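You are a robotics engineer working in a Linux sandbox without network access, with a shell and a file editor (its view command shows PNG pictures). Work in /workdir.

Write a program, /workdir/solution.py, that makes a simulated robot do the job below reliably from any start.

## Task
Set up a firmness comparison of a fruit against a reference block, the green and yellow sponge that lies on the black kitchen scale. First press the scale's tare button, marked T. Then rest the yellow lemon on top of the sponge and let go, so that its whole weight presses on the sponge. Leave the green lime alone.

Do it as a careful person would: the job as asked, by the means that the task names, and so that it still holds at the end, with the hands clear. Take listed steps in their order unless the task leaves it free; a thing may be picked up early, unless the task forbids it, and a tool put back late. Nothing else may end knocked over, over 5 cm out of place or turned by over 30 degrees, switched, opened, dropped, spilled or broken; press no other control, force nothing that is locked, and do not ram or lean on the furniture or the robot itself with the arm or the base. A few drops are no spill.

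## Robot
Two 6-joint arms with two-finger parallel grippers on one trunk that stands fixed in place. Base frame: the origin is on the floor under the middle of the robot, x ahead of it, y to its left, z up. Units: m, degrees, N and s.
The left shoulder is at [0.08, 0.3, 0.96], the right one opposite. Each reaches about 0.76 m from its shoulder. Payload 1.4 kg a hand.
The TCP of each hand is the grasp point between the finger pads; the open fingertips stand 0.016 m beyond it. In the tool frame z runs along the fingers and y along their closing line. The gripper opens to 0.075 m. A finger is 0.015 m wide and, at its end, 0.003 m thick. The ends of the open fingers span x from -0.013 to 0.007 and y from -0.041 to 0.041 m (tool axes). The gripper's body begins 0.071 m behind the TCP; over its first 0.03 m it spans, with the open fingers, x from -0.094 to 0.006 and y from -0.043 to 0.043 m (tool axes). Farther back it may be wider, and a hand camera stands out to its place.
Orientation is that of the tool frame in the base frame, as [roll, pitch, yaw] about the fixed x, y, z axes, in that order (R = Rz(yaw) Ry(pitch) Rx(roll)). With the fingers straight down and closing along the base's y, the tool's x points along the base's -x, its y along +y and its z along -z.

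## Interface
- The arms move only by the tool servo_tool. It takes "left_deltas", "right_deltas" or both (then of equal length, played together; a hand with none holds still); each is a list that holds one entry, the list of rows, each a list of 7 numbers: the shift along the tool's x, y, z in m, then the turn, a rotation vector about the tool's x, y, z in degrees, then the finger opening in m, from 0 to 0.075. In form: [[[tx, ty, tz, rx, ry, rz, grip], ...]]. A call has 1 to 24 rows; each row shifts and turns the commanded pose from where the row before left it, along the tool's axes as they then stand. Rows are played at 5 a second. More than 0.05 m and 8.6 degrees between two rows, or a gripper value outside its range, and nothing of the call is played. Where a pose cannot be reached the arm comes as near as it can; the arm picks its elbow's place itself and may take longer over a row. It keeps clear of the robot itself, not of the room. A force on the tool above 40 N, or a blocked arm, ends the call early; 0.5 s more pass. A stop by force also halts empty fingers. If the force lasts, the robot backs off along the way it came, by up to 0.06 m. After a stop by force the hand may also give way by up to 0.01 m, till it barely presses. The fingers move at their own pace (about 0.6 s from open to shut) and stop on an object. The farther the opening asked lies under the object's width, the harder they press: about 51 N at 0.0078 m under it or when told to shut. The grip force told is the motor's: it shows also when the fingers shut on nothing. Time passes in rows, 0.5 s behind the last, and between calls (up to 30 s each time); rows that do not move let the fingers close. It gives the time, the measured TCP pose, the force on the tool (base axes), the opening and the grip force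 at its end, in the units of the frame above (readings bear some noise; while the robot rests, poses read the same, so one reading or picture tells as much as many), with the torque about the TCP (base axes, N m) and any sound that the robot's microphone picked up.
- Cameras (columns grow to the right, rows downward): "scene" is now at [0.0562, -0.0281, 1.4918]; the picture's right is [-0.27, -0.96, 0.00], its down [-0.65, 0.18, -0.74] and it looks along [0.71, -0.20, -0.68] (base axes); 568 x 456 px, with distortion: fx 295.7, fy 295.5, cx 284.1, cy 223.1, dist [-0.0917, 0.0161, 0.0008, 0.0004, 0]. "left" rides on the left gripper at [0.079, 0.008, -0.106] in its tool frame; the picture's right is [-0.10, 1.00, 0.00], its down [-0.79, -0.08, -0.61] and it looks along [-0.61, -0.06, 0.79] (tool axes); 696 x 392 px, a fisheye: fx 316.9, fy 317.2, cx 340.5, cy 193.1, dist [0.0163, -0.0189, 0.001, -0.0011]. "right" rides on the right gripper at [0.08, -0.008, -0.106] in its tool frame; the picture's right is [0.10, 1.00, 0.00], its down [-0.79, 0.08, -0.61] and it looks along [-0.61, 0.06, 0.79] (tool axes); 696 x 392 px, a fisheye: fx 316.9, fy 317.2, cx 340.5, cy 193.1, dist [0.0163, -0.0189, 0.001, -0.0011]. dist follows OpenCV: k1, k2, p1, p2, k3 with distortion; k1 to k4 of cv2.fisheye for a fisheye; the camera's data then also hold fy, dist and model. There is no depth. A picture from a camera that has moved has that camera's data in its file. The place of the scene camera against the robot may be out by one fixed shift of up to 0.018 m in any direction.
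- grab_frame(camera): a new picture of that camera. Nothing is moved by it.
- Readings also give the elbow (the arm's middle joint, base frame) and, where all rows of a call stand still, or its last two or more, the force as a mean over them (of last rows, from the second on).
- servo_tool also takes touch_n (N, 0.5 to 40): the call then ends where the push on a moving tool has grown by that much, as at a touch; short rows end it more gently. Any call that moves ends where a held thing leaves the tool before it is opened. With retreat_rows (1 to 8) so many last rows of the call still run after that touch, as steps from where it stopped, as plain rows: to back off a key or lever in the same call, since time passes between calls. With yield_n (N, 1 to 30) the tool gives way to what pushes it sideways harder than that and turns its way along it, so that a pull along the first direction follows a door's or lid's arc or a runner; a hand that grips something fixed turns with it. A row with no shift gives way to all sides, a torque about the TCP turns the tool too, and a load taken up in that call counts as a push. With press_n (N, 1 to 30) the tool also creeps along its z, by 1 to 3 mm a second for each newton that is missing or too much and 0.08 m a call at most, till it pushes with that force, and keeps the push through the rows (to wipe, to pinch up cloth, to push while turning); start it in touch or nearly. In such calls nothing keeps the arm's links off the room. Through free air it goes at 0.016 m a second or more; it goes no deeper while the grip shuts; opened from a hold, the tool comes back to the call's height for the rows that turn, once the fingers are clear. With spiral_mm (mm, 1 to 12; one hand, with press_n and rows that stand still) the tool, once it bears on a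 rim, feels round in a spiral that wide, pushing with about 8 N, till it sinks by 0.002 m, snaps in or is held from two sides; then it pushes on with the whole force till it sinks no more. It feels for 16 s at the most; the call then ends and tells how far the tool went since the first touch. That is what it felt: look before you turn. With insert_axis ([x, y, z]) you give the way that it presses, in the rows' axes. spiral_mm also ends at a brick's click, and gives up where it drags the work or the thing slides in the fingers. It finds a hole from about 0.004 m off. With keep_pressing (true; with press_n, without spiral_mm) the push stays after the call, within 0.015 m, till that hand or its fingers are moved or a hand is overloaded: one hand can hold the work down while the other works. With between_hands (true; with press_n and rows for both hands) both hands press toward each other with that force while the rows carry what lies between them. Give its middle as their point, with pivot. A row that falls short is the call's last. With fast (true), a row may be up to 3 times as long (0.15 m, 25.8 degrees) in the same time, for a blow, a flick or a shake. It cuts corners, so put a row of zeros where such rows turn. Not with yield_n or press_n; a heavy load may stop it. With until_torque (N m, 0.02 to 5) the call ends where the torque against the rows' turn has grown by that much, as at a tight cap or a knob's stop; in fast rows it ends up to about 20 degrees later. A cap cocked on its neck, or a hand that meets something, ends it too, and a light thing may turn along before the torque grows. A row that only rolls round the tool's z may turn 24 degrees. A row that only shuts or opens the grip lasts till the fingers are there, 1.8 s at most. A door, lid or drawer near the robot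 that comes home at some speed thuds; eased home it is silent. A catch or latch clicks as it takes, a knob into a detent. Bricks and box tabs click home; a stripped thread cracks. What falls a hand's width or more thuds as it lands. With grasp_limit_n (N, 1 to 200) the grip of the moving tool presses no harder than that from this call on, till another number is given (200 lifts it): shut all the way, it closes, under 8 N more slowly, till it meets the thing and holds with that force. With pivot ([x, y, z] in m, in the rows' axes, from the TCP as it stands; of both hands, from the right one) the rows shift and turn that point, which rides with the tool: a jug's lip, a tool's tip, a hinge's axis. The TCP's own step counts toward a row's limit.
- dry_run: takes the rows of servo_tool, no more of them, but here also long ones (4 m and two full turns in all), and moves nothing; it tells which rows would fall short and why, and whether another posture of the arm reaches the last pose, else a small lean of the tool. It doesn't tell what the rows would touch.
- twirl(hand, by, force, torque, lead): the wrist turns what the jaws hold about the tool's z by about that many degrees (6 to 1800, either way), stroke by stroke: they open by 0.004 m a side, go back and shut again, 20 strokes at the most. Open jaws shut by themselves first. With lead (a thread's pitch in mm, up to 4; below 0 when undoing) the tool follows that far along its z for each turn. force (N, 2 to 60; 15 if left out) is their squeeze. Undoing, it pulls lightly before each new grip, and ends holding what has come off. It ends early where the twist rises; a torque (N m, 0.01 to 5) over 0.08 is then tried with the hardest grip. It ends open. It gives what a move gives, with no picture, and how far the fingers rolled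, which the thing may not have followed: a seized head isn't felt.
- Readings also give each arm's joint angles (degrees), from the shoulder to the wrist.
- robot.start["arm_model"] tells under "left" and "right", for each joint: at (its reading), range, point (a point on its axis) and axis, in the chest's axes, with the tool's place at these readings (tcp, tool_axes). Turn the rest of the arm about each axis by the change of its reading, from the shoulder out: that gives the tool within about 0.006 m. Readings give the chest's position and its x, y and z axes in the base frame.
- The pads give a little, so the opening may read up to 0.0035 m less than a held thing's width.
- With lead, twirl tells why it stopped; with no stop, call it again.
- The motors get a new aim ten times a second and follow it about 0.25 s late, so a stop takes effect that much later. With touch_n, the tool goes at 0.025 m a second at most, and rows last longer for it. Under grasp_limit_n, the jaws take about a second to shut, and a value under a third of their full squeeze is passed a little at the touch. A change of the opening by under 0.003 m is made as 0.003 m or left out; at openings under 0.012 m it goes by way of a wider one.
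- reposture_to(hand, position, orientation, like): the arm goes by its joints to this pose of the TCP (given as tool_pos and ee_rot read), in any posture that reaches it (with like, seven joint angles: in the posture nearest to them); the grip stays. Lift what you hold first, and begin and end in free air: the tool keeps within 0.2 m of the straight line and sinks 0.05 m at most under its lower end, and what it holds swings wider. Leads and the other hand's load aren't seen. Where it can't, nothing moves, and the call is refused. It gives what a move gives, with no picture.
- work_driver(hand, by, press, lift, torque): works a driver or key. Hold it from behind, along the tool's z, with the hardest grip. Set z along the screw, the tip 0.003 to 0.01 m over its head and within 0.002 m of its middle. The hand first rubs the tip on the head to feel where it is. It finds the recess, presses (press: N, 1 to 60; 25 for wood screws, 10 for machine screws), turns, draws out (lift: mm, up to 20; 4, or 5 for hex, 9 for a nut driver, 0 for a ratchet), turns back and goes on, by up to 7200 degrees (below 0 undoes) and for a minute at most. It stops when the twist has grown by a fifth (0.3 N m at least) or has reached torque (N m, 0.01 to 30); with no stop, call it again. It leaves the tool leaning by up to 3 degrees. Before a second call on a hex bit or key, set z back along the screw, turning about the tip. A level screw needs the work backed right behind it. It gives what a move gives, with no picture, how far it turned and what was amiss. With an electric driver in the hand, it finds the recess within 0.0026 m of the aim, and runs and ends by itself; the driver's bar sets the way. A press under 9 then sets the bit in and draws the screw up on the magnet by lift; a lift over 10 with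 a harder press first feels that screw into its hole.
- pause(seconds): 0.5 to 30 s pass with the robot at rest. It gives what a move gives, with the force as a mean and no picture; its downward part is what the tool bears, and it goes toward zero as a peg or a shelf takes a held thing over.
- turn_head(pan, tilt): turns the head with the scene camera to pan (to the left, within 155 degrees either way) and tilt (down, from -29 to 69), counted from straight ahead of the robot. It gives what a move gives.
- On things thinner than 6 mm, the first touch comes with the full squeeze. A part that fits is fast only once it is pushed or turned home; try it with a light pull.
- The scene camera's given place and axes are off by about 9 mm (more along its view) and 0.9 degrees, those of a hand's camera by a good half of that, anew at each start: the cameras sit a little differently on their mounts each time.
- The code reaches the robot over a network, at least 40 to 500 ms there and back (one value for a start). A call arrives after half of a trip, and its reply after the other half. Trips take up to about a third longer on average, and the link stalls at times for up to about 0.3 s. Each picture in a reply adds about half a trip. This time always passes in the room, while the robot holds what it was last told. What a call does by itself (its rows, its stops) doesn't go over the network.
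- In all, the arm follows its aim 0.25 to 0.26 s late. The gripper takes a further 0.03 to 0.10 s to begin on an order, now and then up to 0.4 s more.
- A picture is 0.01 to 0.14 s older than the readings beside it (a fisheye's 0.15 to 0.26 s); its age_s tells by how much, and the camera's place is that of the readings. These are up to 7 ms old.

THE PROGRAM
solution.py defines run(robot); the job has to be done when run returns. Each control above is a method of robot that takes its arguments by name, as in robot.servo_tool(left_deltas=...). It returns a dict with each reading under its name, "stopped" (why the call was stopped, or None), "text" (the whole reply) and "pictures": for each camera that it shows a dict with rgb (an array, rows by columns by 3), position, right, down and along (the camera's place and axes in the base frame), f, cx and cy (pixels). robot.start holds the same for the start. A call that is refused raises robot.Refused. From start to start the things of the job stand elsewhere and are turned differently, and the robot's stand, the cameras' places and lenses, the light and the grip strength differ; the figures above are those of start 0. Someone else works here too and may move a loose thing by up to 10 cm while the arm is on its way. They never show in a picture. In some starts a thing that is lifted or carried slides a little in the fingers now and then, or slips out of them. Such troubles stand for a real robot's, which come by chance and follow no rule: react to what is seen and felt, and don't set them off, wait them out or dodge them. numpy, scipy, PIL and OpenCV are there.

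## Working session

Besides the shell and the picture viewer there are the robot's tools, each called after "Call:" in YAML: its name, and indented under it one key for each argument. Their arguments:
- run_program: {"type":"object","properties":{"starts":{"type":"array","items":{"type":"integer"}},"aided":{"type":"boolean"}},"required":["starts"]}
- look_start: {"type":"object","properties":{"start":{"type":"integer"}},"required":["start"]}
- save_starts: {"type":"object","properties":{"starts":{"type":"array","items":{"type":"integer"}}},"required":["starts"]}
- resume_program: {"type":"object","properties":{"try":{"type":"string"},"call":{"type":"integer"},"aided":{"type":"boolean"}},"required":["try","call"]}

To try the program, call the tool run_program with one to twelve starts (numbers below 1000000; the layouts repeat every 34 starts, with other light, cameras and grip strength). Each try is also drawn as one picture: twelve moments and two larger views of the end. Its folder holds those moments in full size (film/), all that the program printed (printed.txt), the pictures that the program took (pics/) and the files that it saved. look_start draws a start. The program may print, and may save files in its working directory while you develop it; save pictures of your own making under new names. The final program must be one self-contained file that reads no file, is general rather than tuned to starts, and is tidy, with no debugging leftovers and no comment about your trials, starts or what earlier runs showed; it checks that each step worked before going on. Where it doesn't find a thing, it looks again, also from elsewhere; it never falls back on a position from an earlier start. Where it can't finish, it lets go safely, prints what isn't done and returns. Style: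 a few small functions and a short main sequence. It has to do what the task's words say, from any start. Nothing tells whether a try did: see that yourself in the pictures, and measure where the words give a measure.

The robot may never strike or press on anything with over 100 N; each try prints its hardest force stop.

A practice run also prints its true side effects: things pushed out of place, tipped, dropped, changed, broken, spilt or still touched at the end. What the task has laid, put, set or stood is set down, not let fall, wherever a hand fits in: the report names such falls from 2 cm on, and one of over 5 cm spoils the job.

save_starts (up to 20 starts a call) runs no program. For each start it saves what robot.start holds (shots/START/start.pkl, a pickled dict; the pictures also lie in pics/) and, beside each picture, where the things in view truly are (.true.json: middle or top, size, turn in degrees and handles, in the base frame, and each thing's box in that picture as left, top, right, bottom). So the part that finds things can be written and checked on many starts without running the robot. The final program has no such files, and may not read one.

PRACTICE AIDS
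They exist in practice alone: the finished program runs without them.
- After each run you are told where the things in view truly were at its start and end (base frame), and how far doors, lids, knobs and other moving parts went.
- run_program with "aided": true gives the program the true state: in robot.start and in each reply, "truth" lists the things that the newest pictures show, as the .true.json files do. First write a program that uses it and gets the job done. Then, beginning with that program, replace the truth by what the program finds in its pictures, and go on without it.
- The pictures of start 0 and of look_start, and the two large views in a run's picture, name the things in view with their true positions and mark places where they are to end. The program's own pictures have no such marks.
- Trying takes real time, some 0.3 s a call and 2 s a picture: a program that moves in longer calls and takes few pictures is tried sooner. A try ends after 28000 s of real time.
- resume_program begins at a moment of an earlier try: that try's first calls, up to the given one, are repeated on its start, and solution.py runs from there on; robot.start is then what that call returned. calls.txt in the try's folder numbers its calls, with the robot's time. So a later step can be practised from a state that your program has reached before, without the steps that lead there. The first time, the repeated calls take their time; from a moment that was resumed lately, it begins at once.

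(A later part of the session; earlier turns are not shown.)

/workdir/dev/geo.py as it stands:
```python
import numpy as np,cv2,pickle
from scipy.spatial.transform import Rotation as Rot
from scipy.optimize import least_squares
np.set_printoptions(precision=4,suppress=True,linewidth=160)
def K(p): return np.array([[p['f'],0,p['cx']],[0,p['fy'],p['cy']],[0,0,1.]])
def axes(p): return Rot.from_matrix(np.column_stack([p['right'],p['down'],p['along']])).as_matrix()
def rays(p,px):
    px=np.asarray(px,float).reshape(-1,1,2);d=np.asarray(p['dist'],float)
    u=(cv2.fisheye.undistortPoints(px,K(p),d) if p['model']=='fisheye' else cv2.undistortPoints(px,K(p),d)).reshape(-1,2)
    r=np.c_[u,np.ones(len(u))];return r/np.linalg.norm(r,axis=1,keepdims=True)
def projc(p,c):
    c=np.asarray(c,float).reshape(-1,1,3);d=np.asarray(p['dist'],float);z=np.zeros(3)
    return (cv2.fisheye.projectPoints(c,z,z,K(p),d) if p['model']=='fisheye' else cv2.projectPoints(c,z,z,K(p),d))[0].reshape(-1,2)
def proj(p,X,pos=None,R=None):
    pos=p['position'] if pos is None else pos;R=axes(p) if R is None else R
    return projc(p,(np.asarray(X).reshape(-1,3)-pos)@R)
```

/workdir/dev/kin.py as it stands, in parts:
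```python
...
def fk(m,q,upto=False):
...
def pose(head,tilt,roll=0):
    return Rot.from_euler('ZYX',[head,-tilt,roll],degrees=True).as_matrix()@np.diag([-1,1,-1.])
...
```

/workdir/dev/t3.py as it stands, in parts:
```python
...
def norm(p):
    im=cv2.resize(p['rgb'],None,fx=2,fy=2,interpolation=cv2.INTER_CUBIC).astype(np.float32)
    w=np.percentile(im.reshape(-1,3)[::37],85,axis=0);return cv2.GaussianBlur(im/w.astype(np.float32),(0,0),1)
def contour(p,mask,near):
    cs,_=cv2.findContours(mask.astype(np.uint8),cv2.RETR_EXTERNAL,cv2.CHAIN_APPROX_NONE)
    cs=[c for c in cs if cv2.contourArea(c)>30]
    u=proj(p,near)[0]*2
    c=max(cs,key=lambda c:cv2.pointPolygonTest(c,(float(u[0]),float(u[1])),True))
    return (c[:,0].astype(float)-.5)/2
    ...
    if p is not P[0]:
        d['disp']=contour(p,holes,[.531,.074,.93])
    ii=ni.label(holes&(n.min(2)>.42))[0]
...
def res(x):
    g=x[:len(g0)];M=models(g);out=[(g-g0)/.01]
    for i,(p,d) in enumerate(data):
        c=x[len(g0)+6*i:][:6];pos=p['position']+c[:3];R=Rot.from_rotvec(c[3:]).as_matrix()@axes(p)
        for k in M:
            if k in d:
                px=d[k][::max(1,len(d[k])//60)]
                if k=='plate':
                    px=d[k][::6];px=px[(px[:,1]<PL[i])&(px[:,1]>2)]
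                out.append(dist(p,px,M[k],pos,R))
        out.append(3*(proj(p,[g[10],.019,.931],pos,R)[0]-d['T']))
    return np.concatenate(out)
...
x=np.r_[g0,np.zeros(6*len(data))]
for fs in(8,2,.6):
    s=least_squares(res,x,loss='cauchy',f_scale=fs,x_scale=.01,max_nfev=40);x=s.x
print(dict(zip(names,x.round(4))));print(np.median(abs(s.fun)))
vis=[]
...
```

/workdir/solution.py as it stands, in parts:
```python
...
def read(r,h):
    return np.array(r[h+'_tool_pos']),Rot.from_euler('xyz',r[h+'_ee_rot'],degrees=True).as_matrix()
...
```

View /workdir/dev/z.png

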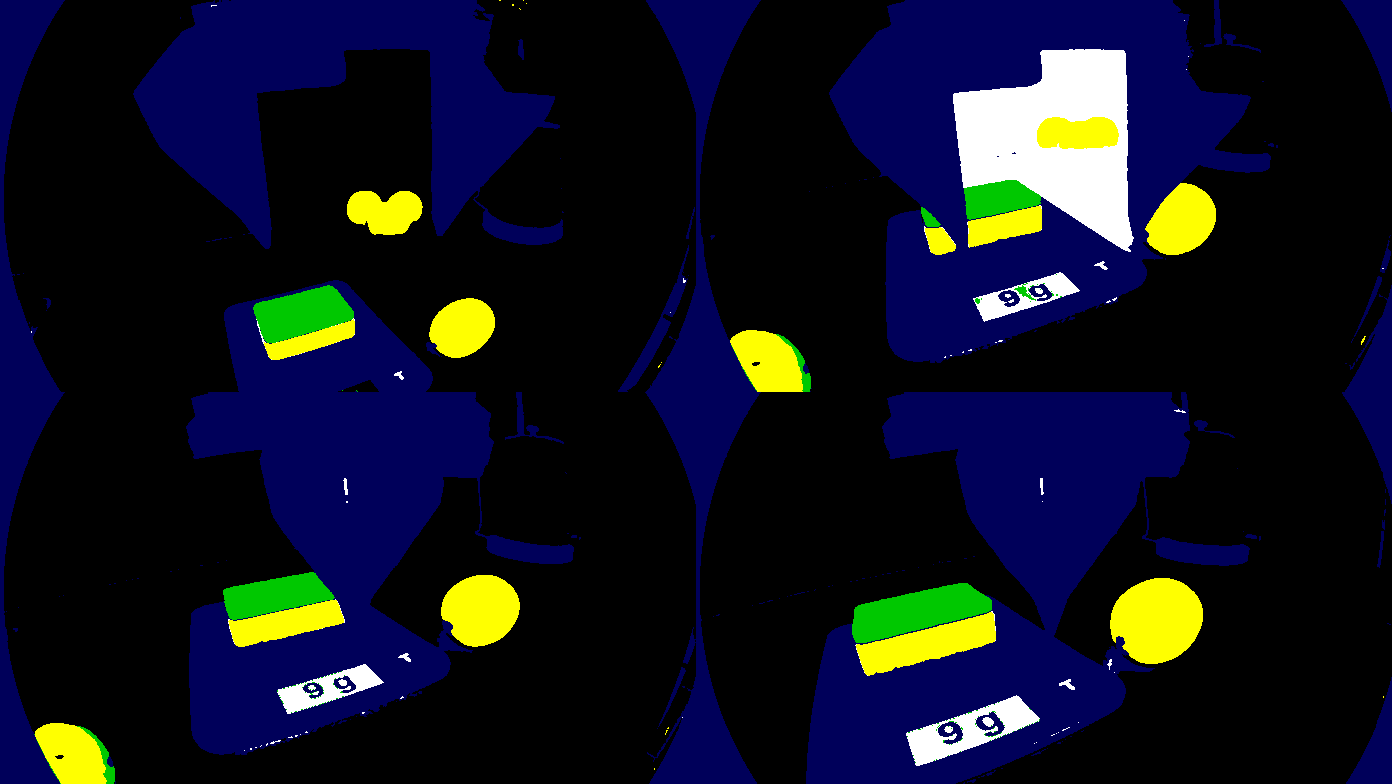

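View /workdir/dev/z2.png

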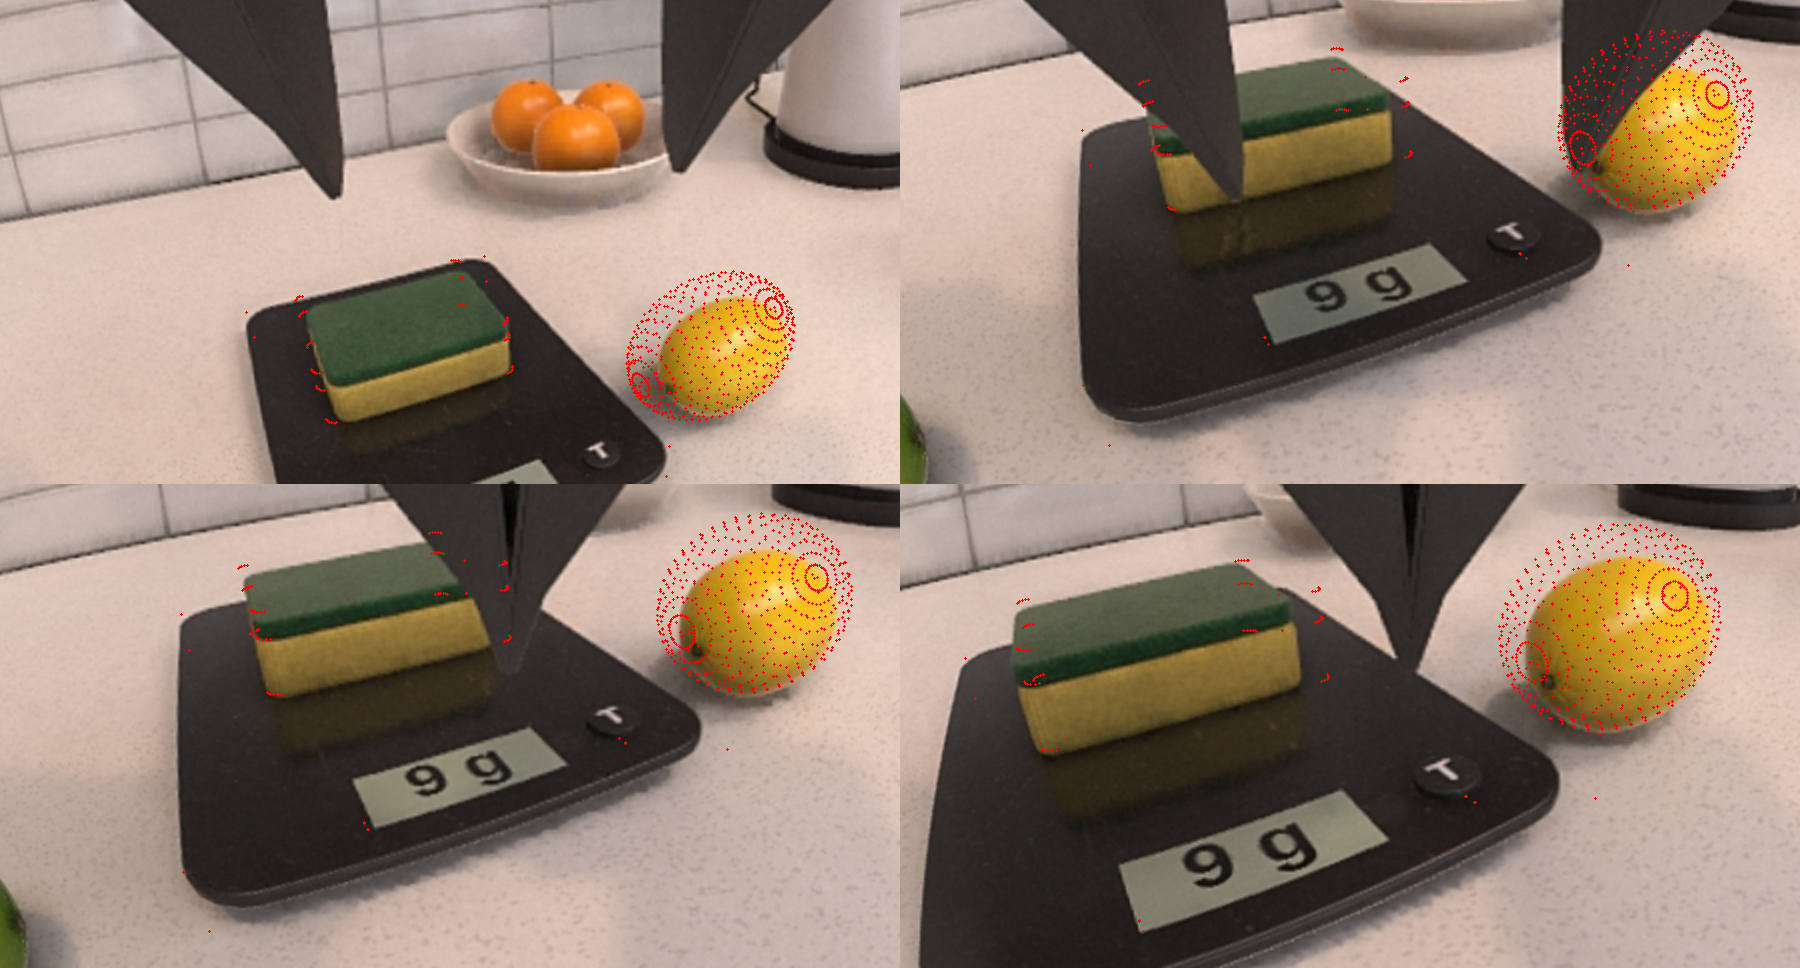

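```bash
cd /workdir; python3 - <<'E'
s=open('dev/t3.py').read()
s=s.replace("contour(p,holes,[.531,.074,.93])","contour(p,ni.binary_opening(holes,iterations=1),[.54,.074,.935])")
s=s.replace("out=[(g-g0)/.01]","out=[(g-g0)/SG]")
s=s.replace("PL=[","SG=np.array([.01,.01,.01,.01,.01,1e-4,1e-4,.001,.01,.01,.001,.003,.001])\nPL=[")
s=s.replace("""for fs in(8,2,.6):
    s=least_squares(res,x,loss='cauchy',f_scale=fs,x_scale=.01,max_nfev=40);x=s.x""","""for fs in(10,4,2,1,.6):
  for it in range(5):
    r=res(x);w=1/np.sqrt(1+(r/fs)**2);w[:len(g0)]=1
    J=np.column_stack([(res(x+1e-5*e)-r)/1e-5 for e in np.eye(len(x))])
    x=x-np.linalg.lstsq(J*w[:,None],r*w,rcond=None)[0]
""").replace("s.fun","r").replace("dict(zip(names,x.round(4)))","dict(zip(names,x.round(4).tolist()))")
open('dev/t3.py','w').write(s)
E
OMP_NUM_THREADS=1 python3 dev/t3.py
```

```text
{'dx': 0.5312, 'dw': 0.0298, 'dh': 0.0138, 'rs': 0.0035, 'zg': 0.953, 'sx': 0.03, 'sy': 0.045, 'zt': 0.9512, 'rp': 0.0201, 'zp': 0.9172, 'tx': 0.5307, 'la': 0.0397, 'lb': 0.0303}
0.21012336135134052
pos err [-8.8138 -1.2998 -6.8211] rot [1.0013 2.0732 2.4538]
pos err [ 0.4503 -3.8588  0.686 ] rot [1.5977 2.7506 2.515 ]
pos err [ 1.122  -4.5603  2.301 ] rot [1.7463 3.1893 2.6143]
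pos err [ 0.813  -2.3875  2.5979] rot [1.9274 3.5372 3.1082]
```

View /workdir/dev/z2.png

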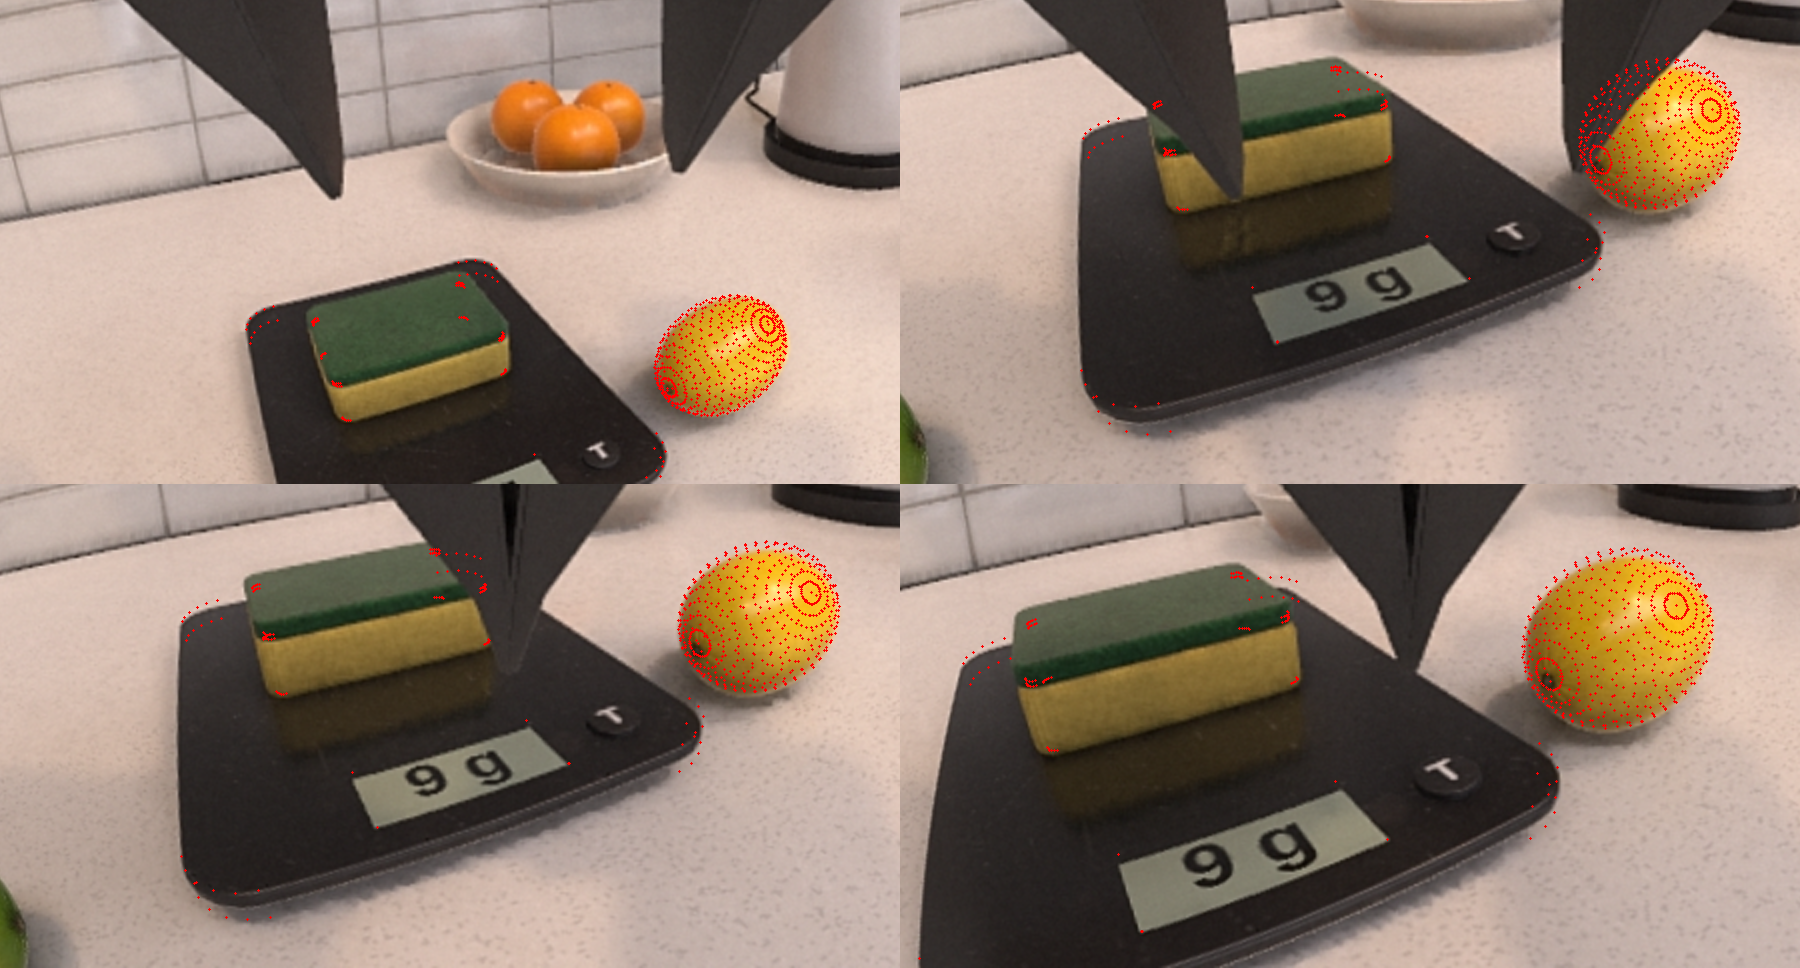

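```bash
cd /workdir; sed -i 's/px=np.asarray(px,float)/px=np.ascontiguousarray(px,float)/; s/c=np.asarray(c,float)/c=np.ascontiguousarray(c,float)/' dev/geo.py; OMP_NUM_THREADS=1 python3 dev/t3.py
```

```text
{'dx': 0.5307, 'dw': 0.03, 'dh': 0.0116, 'rs': 0.0017, 'zg': 0.957, 'sx': 0.03, 'sy': 0.0451, 'zt': 0.9517, 'rp': 0.0216, 'zp': 0.919, 'tx': 0.5321, 'la': 0.0386, 'lb': 0.0288}
0.45071051419359054
pos err [-7.8283 -7.8657 -8.8142] rot [1.6095 1.9112 3.1964]
pos err [ 2.4724 -5.0872  4.4205] rot [1.6278 3.6993 2.8083]
pos err [ 2.8151 -4.8711  4.9146] rot [1.6322 3.8334 2.7047]
pos err [ 2.4761 -2.6809  3.9004] rot [1.8315 3.9595 3.2556]
```

View /workdir/dev/z2.png

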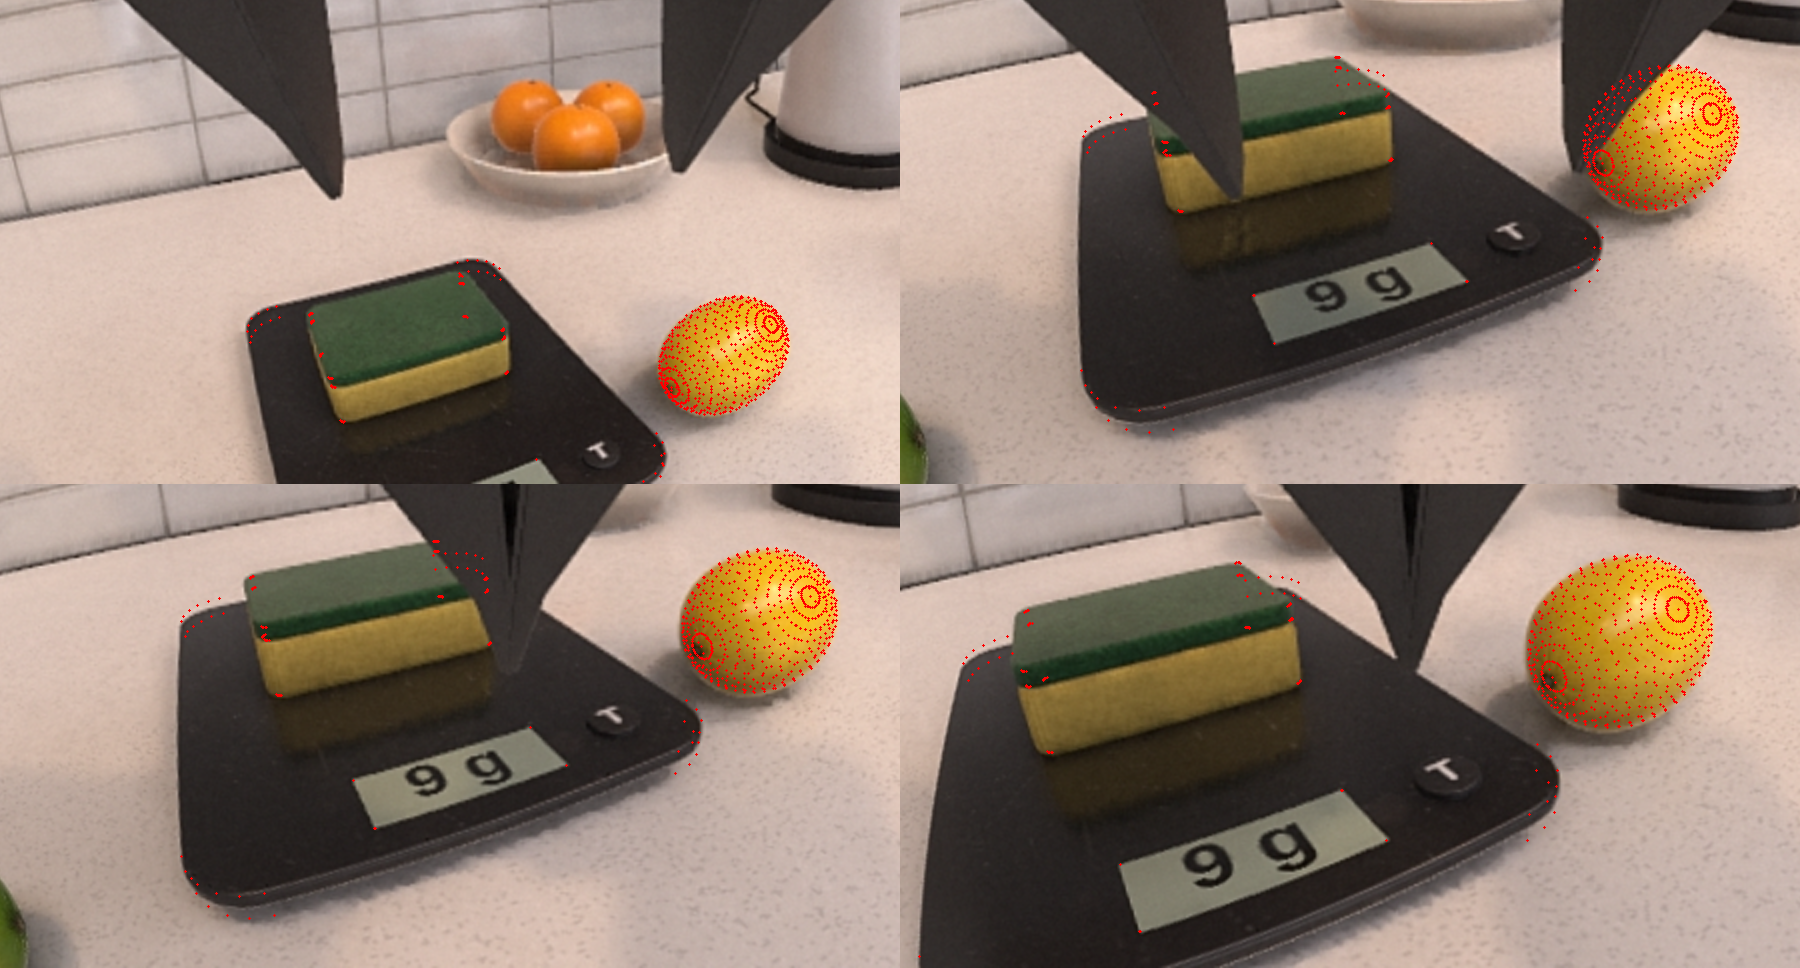

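```bash
cd /workdir; cat > dev/log_wrap.py <<'E'


# ---- development only ----
_run = run
def run(robot):
    import pickle
    log = [('start', {}, robot.start)]
    class Tap:
        start = robot.start
        Refused = robot.Refused
        def __getattr__(self, name):
            def call(**k):
                r = getattr(robot, name)(**k)
                log.append((name, k, r))
                if r.get('stopped'): print('   [stopped]', r.get('t'), r['stopped'])
                extra = [l for l in r['text'].split('\n') if not l.startswith(('t:', 'left', 'right', 'chest', 'head', 'taken', 'stopped'))]
                if extra: print('   [text]', r.get('t'), extra)
                return r
            return call
    np.set_printoptions(precision=4, suppress=True, linewidth=200)
    try:
        _run(Tap())
    finally:
        pickle.dump(log, open('log.pkl', 'wb'))
E
cat > dev/exp2.py <<'E'
import cv2
import numpy as np
from scipy import ndimage
from scipy.spatial import ConvexHull
from scipy.spatial.transform import Rotation

SIDES = {"left": 1, "right": -1}
UP = np.array([0.0, 0.0, 1.0])
OPEN = 0.075
UPPER_ARM, FOREARM, FOREARM_BEND, WRIST_LINK = 0.264, 0.2522, 0.2402, 0.074
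WRIST = np.array([-0.044, 0.0, -0.1663])
FORWARD = np.array([[0.0, 0, 1], [0, 1, 0], [-1, 0, 0]])
PARKED = np.radians([-45, -20, 85, 72, 0, 0])

def turn(axes, *angles):
    angles = np.stack(np.broadcast_arrays(*angles), axis=-1)
    return Rotation.from_euler(axes, angles.reshape(-1, len(axes))).as_matrix().reshape(angles.shape[:-1] + (3, 3))

def hand_rot(heading, lean):
    return turn("ZY", heading, np.pi / 2 - lean) @ FORWARD

def joints_for(side, pos, rot):
    """inward swing, shoulder, elbow, wrist pitch, wrist swing, roll"""
    x, y, z = np.moveaxis(pos + rot @ WRIST - [0.06, 0.3 * side, 0.96], -1, 0)
    swing = np.arctan2(y, x)
    local = turn("Z", -swing) @ rot @ FORWARD.T
    pitch = np.arctan2(-local[..., 2, 0], local[..., 0, 0])
    yaw = np.arcsin(np.clip(local[..., 1, 0], -1, 1))
    roll = np.arctan2(-local[..., 1, 2], local[..., 1, 1])
    out = np.hypot(x, y) - 0.02 - WRIST_LINK * np.cos(pitch)
    up = z + WRIST_LINK * np.sin(pitch)
    span = np.hypot(out, up)
    bend = np.arccos(np.clip((span ** 2 - UPPER_ARM ** 2 - FOREARM ** 2) / (2 * UPPER_ARM * FOREARM), -1, 1))
    shoulder = np.arctan2(out, up) - np.arctan2(FOREARM * np.sin(bend), UPPER_ARM + FOREARM * np.cos(bend))
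    elbow = bend + FOREARM_BEND
    return np.stack([-side * swing, shoulder, elbow, pitch - shoulder - elbow + np.pi / 2, yaw, roll], axis=-1), span

def pose_at(side, joints):
    swing, shoulder, elbow, wrist, yaw, roll = joints
    slopes = np.array([shoulder, shoulder + elbow - FOREARM_BEND, shoulder + elbow + wrist])
    links = np.array([UPPER_ARM, FOREARM, WRIST_LINK])
    centre = turn("Z", -side * swing) @ [0.02 + links @ np.sin(slopes), 0, links @ np.cos(slopes)]
    rot = turn("Z", -side * swing) @ turn("YZX", slopes[2] - np.pi / 2, yaw, roll) @ FORWARD
    return centre + [0.06, 0.3 * side, 0.96] - rot @ WRIST, rot

class Arm:
    def __init__(self, robot, name):
        self.robot, self.name, self.side = robot, name, SIDES[name]
        self.grip = OPEN
        self.note(robot.start)
        self.aim = self.pose
    def note(self, reply):
        self.reply = reply
        self.pose = (np.array(reply[self.name + "_tool_pos"]),
                     Rotation.from_euler("xyz", reply[self.name + "_ee_rot"], degrees=True).as_matrix())
        self.width = reply[self.name + "_width"]
    def follow(self, poses, step=0.03, **options):
        rows = []
        for pos, rot in poses:
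            shift, spin = pos - self.aim[0], Rotation.from_matrix(self.aim[1].T @ rot).as_rotvec()
            count = int(max(np.linalg.norm(shift) / step, np.linalg.norm(spin) / (4 * step))) + 1
            for i in range(count):
                axes = self.aim[1] @ Rotation.from_rotvec(spin * i / count).as_matrix()
                rows.append(np.r_[shift @ axes / count, np.degrees(spin) / count, self.grip].tolist())
            self.aim = pos, rot
        for first in range(0, len(rows), 24):
            self.note(self.robot.servo_tool(**{self.name + "_deltas": [rows[first:first + 24]]}, **options))
        print(self.name, 'aim', self.aim[0], 'lag', (self.pose[0] - self.aim[0]) * 1000, Rotation.from_matrix(self.pose[1] @ self.aim[1].T).as_rotvec(degrees=True).round(1), self.reply[self.name + '_contact_force'], self.reply['t'])
    def swing(self, *goals):
        poses, joints = [], joints_for(self.side, *self.aim)[0]
        for goal in goals:
            count = int(np.abs(goal - joints).max() / 0.07) + 2
            poses += [pose_at(self.side, q) for q in np.linspace(joints, goal, count)[1:]]
            joints = goal
        self.follow(poses, 0.045)

def run(robot):
    T = {t['name']: t for t in robot.start['truth']}
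    arms = [Arm(robot, n) for n in SIDES]
    for a in arms:
        p, R = a.aim
        a.follow([(np.array([p[0] - .02, p[1], max(p[2], 1.04)]), R @ turn('Y', np.radians(-10)))])
        a.swing(PARKED)
    robot.turn_head(pan=0, tilt=50); robot.grab_frame(camera='scene')
    b = np.array(T['kitchen scale tare button']['handles'][0])
    for a in arms:
        robot.grab_frame(camera=a.name)
        hd = np.arctan2(b[1] - .3 * a.side, b[0] - .06)
        for t in range(30, 70, 2):
            R = hand_rot(hd, np.radians(t)); p = b + .07 * UP - .05 * R[:, 2]
            q, span = joints_for(a.side, p, R)
            if span < .5: break
        print('tilt', t, np.degrees(q))
        up = q - [0, .35, 0, 0, 0, 0]; mid = np.r_[q[0], PARKED[1:]]
        a.swing(mid, up); robot.grab_frame(camera=a.name)
        a.swing(q); robot.grab_frame(camera=a.name)
        if a.side > 0:
            a.grip = 0; a.follow([a.aim]); 
            a.follow([(b + .03 * UP - .016 * R[:, 2], R)], .01); robot.grab_frame(camera=a.name)
            a.follow([(p, R)]); a.grip = OPEN
        a.swing(up, mid, PARKED)
E
cat dev/exp2.py dev/log_wrap.py > solution.py
python3 - <<'E'
import sys;sys.path.insert(0,'/workdir/dev')
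from exp2 import *
import kin,pickle
d=pickle.load(open('/workdir/shots/7/start.pkl','rb'))
for h,s in SIDES.items():
    p,R,_=kin.fk(d['arm_model'][h],[20,30,0,70,20,120,35]);p=p+[0,0,.96]
    q,sp=joints_for(s,p,R);print(np.degrees(q),sp,pose_at(s,q)[0]-p,abs(pose_at(s,q)[1]-R).max())
    print(pose_at(s,PARKED))
print(abs(hand_rot(.3,.5)-kin.pose(np.degrees(.3),np.degrees(.5))).max())
R=hand_rot(0,0)@turn('Y',np.radians(-10));print(R[:,2])
E
```

```text
[ 20.00503522  29.99489064  69.99423457  20.00283831  30.00697645
 -34.99668341] 0.45532038182453577 [-3.95504353e-06  6.15334789e-07  1.01233787e-06] 4.207247492826749e-05
(array([0.24247873, 0.48247873, 1.16022725]), array([[-0.51714516, -0.70710678,  0.48224567],
       [-0.51714516,  0.70710678,  0.48224567],
       [-0.68199836,  0.        , -0.7313537 ]]))
[ 20.01427007  30.02759314  69.93283954  20.03748732 -30.0220987
  35.00376315] 0.45545057218067675 [-8.55999020e-06 -3.35197169e-06  5.20542825e-06] 8.190747536457321e-05
(array([ 0.24247873, -0.48247873,  1.16022725]), array([[-0.51714516,  0.70710678,  0.48224567],
       [ 0.51714516,  0.70710678, -0.48224567],
       [-0.68199836,  0.        , -0.7313537 ]]))
1.1102230246251565e-16
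[ 0.17364818  0.         -0.98480775]
```

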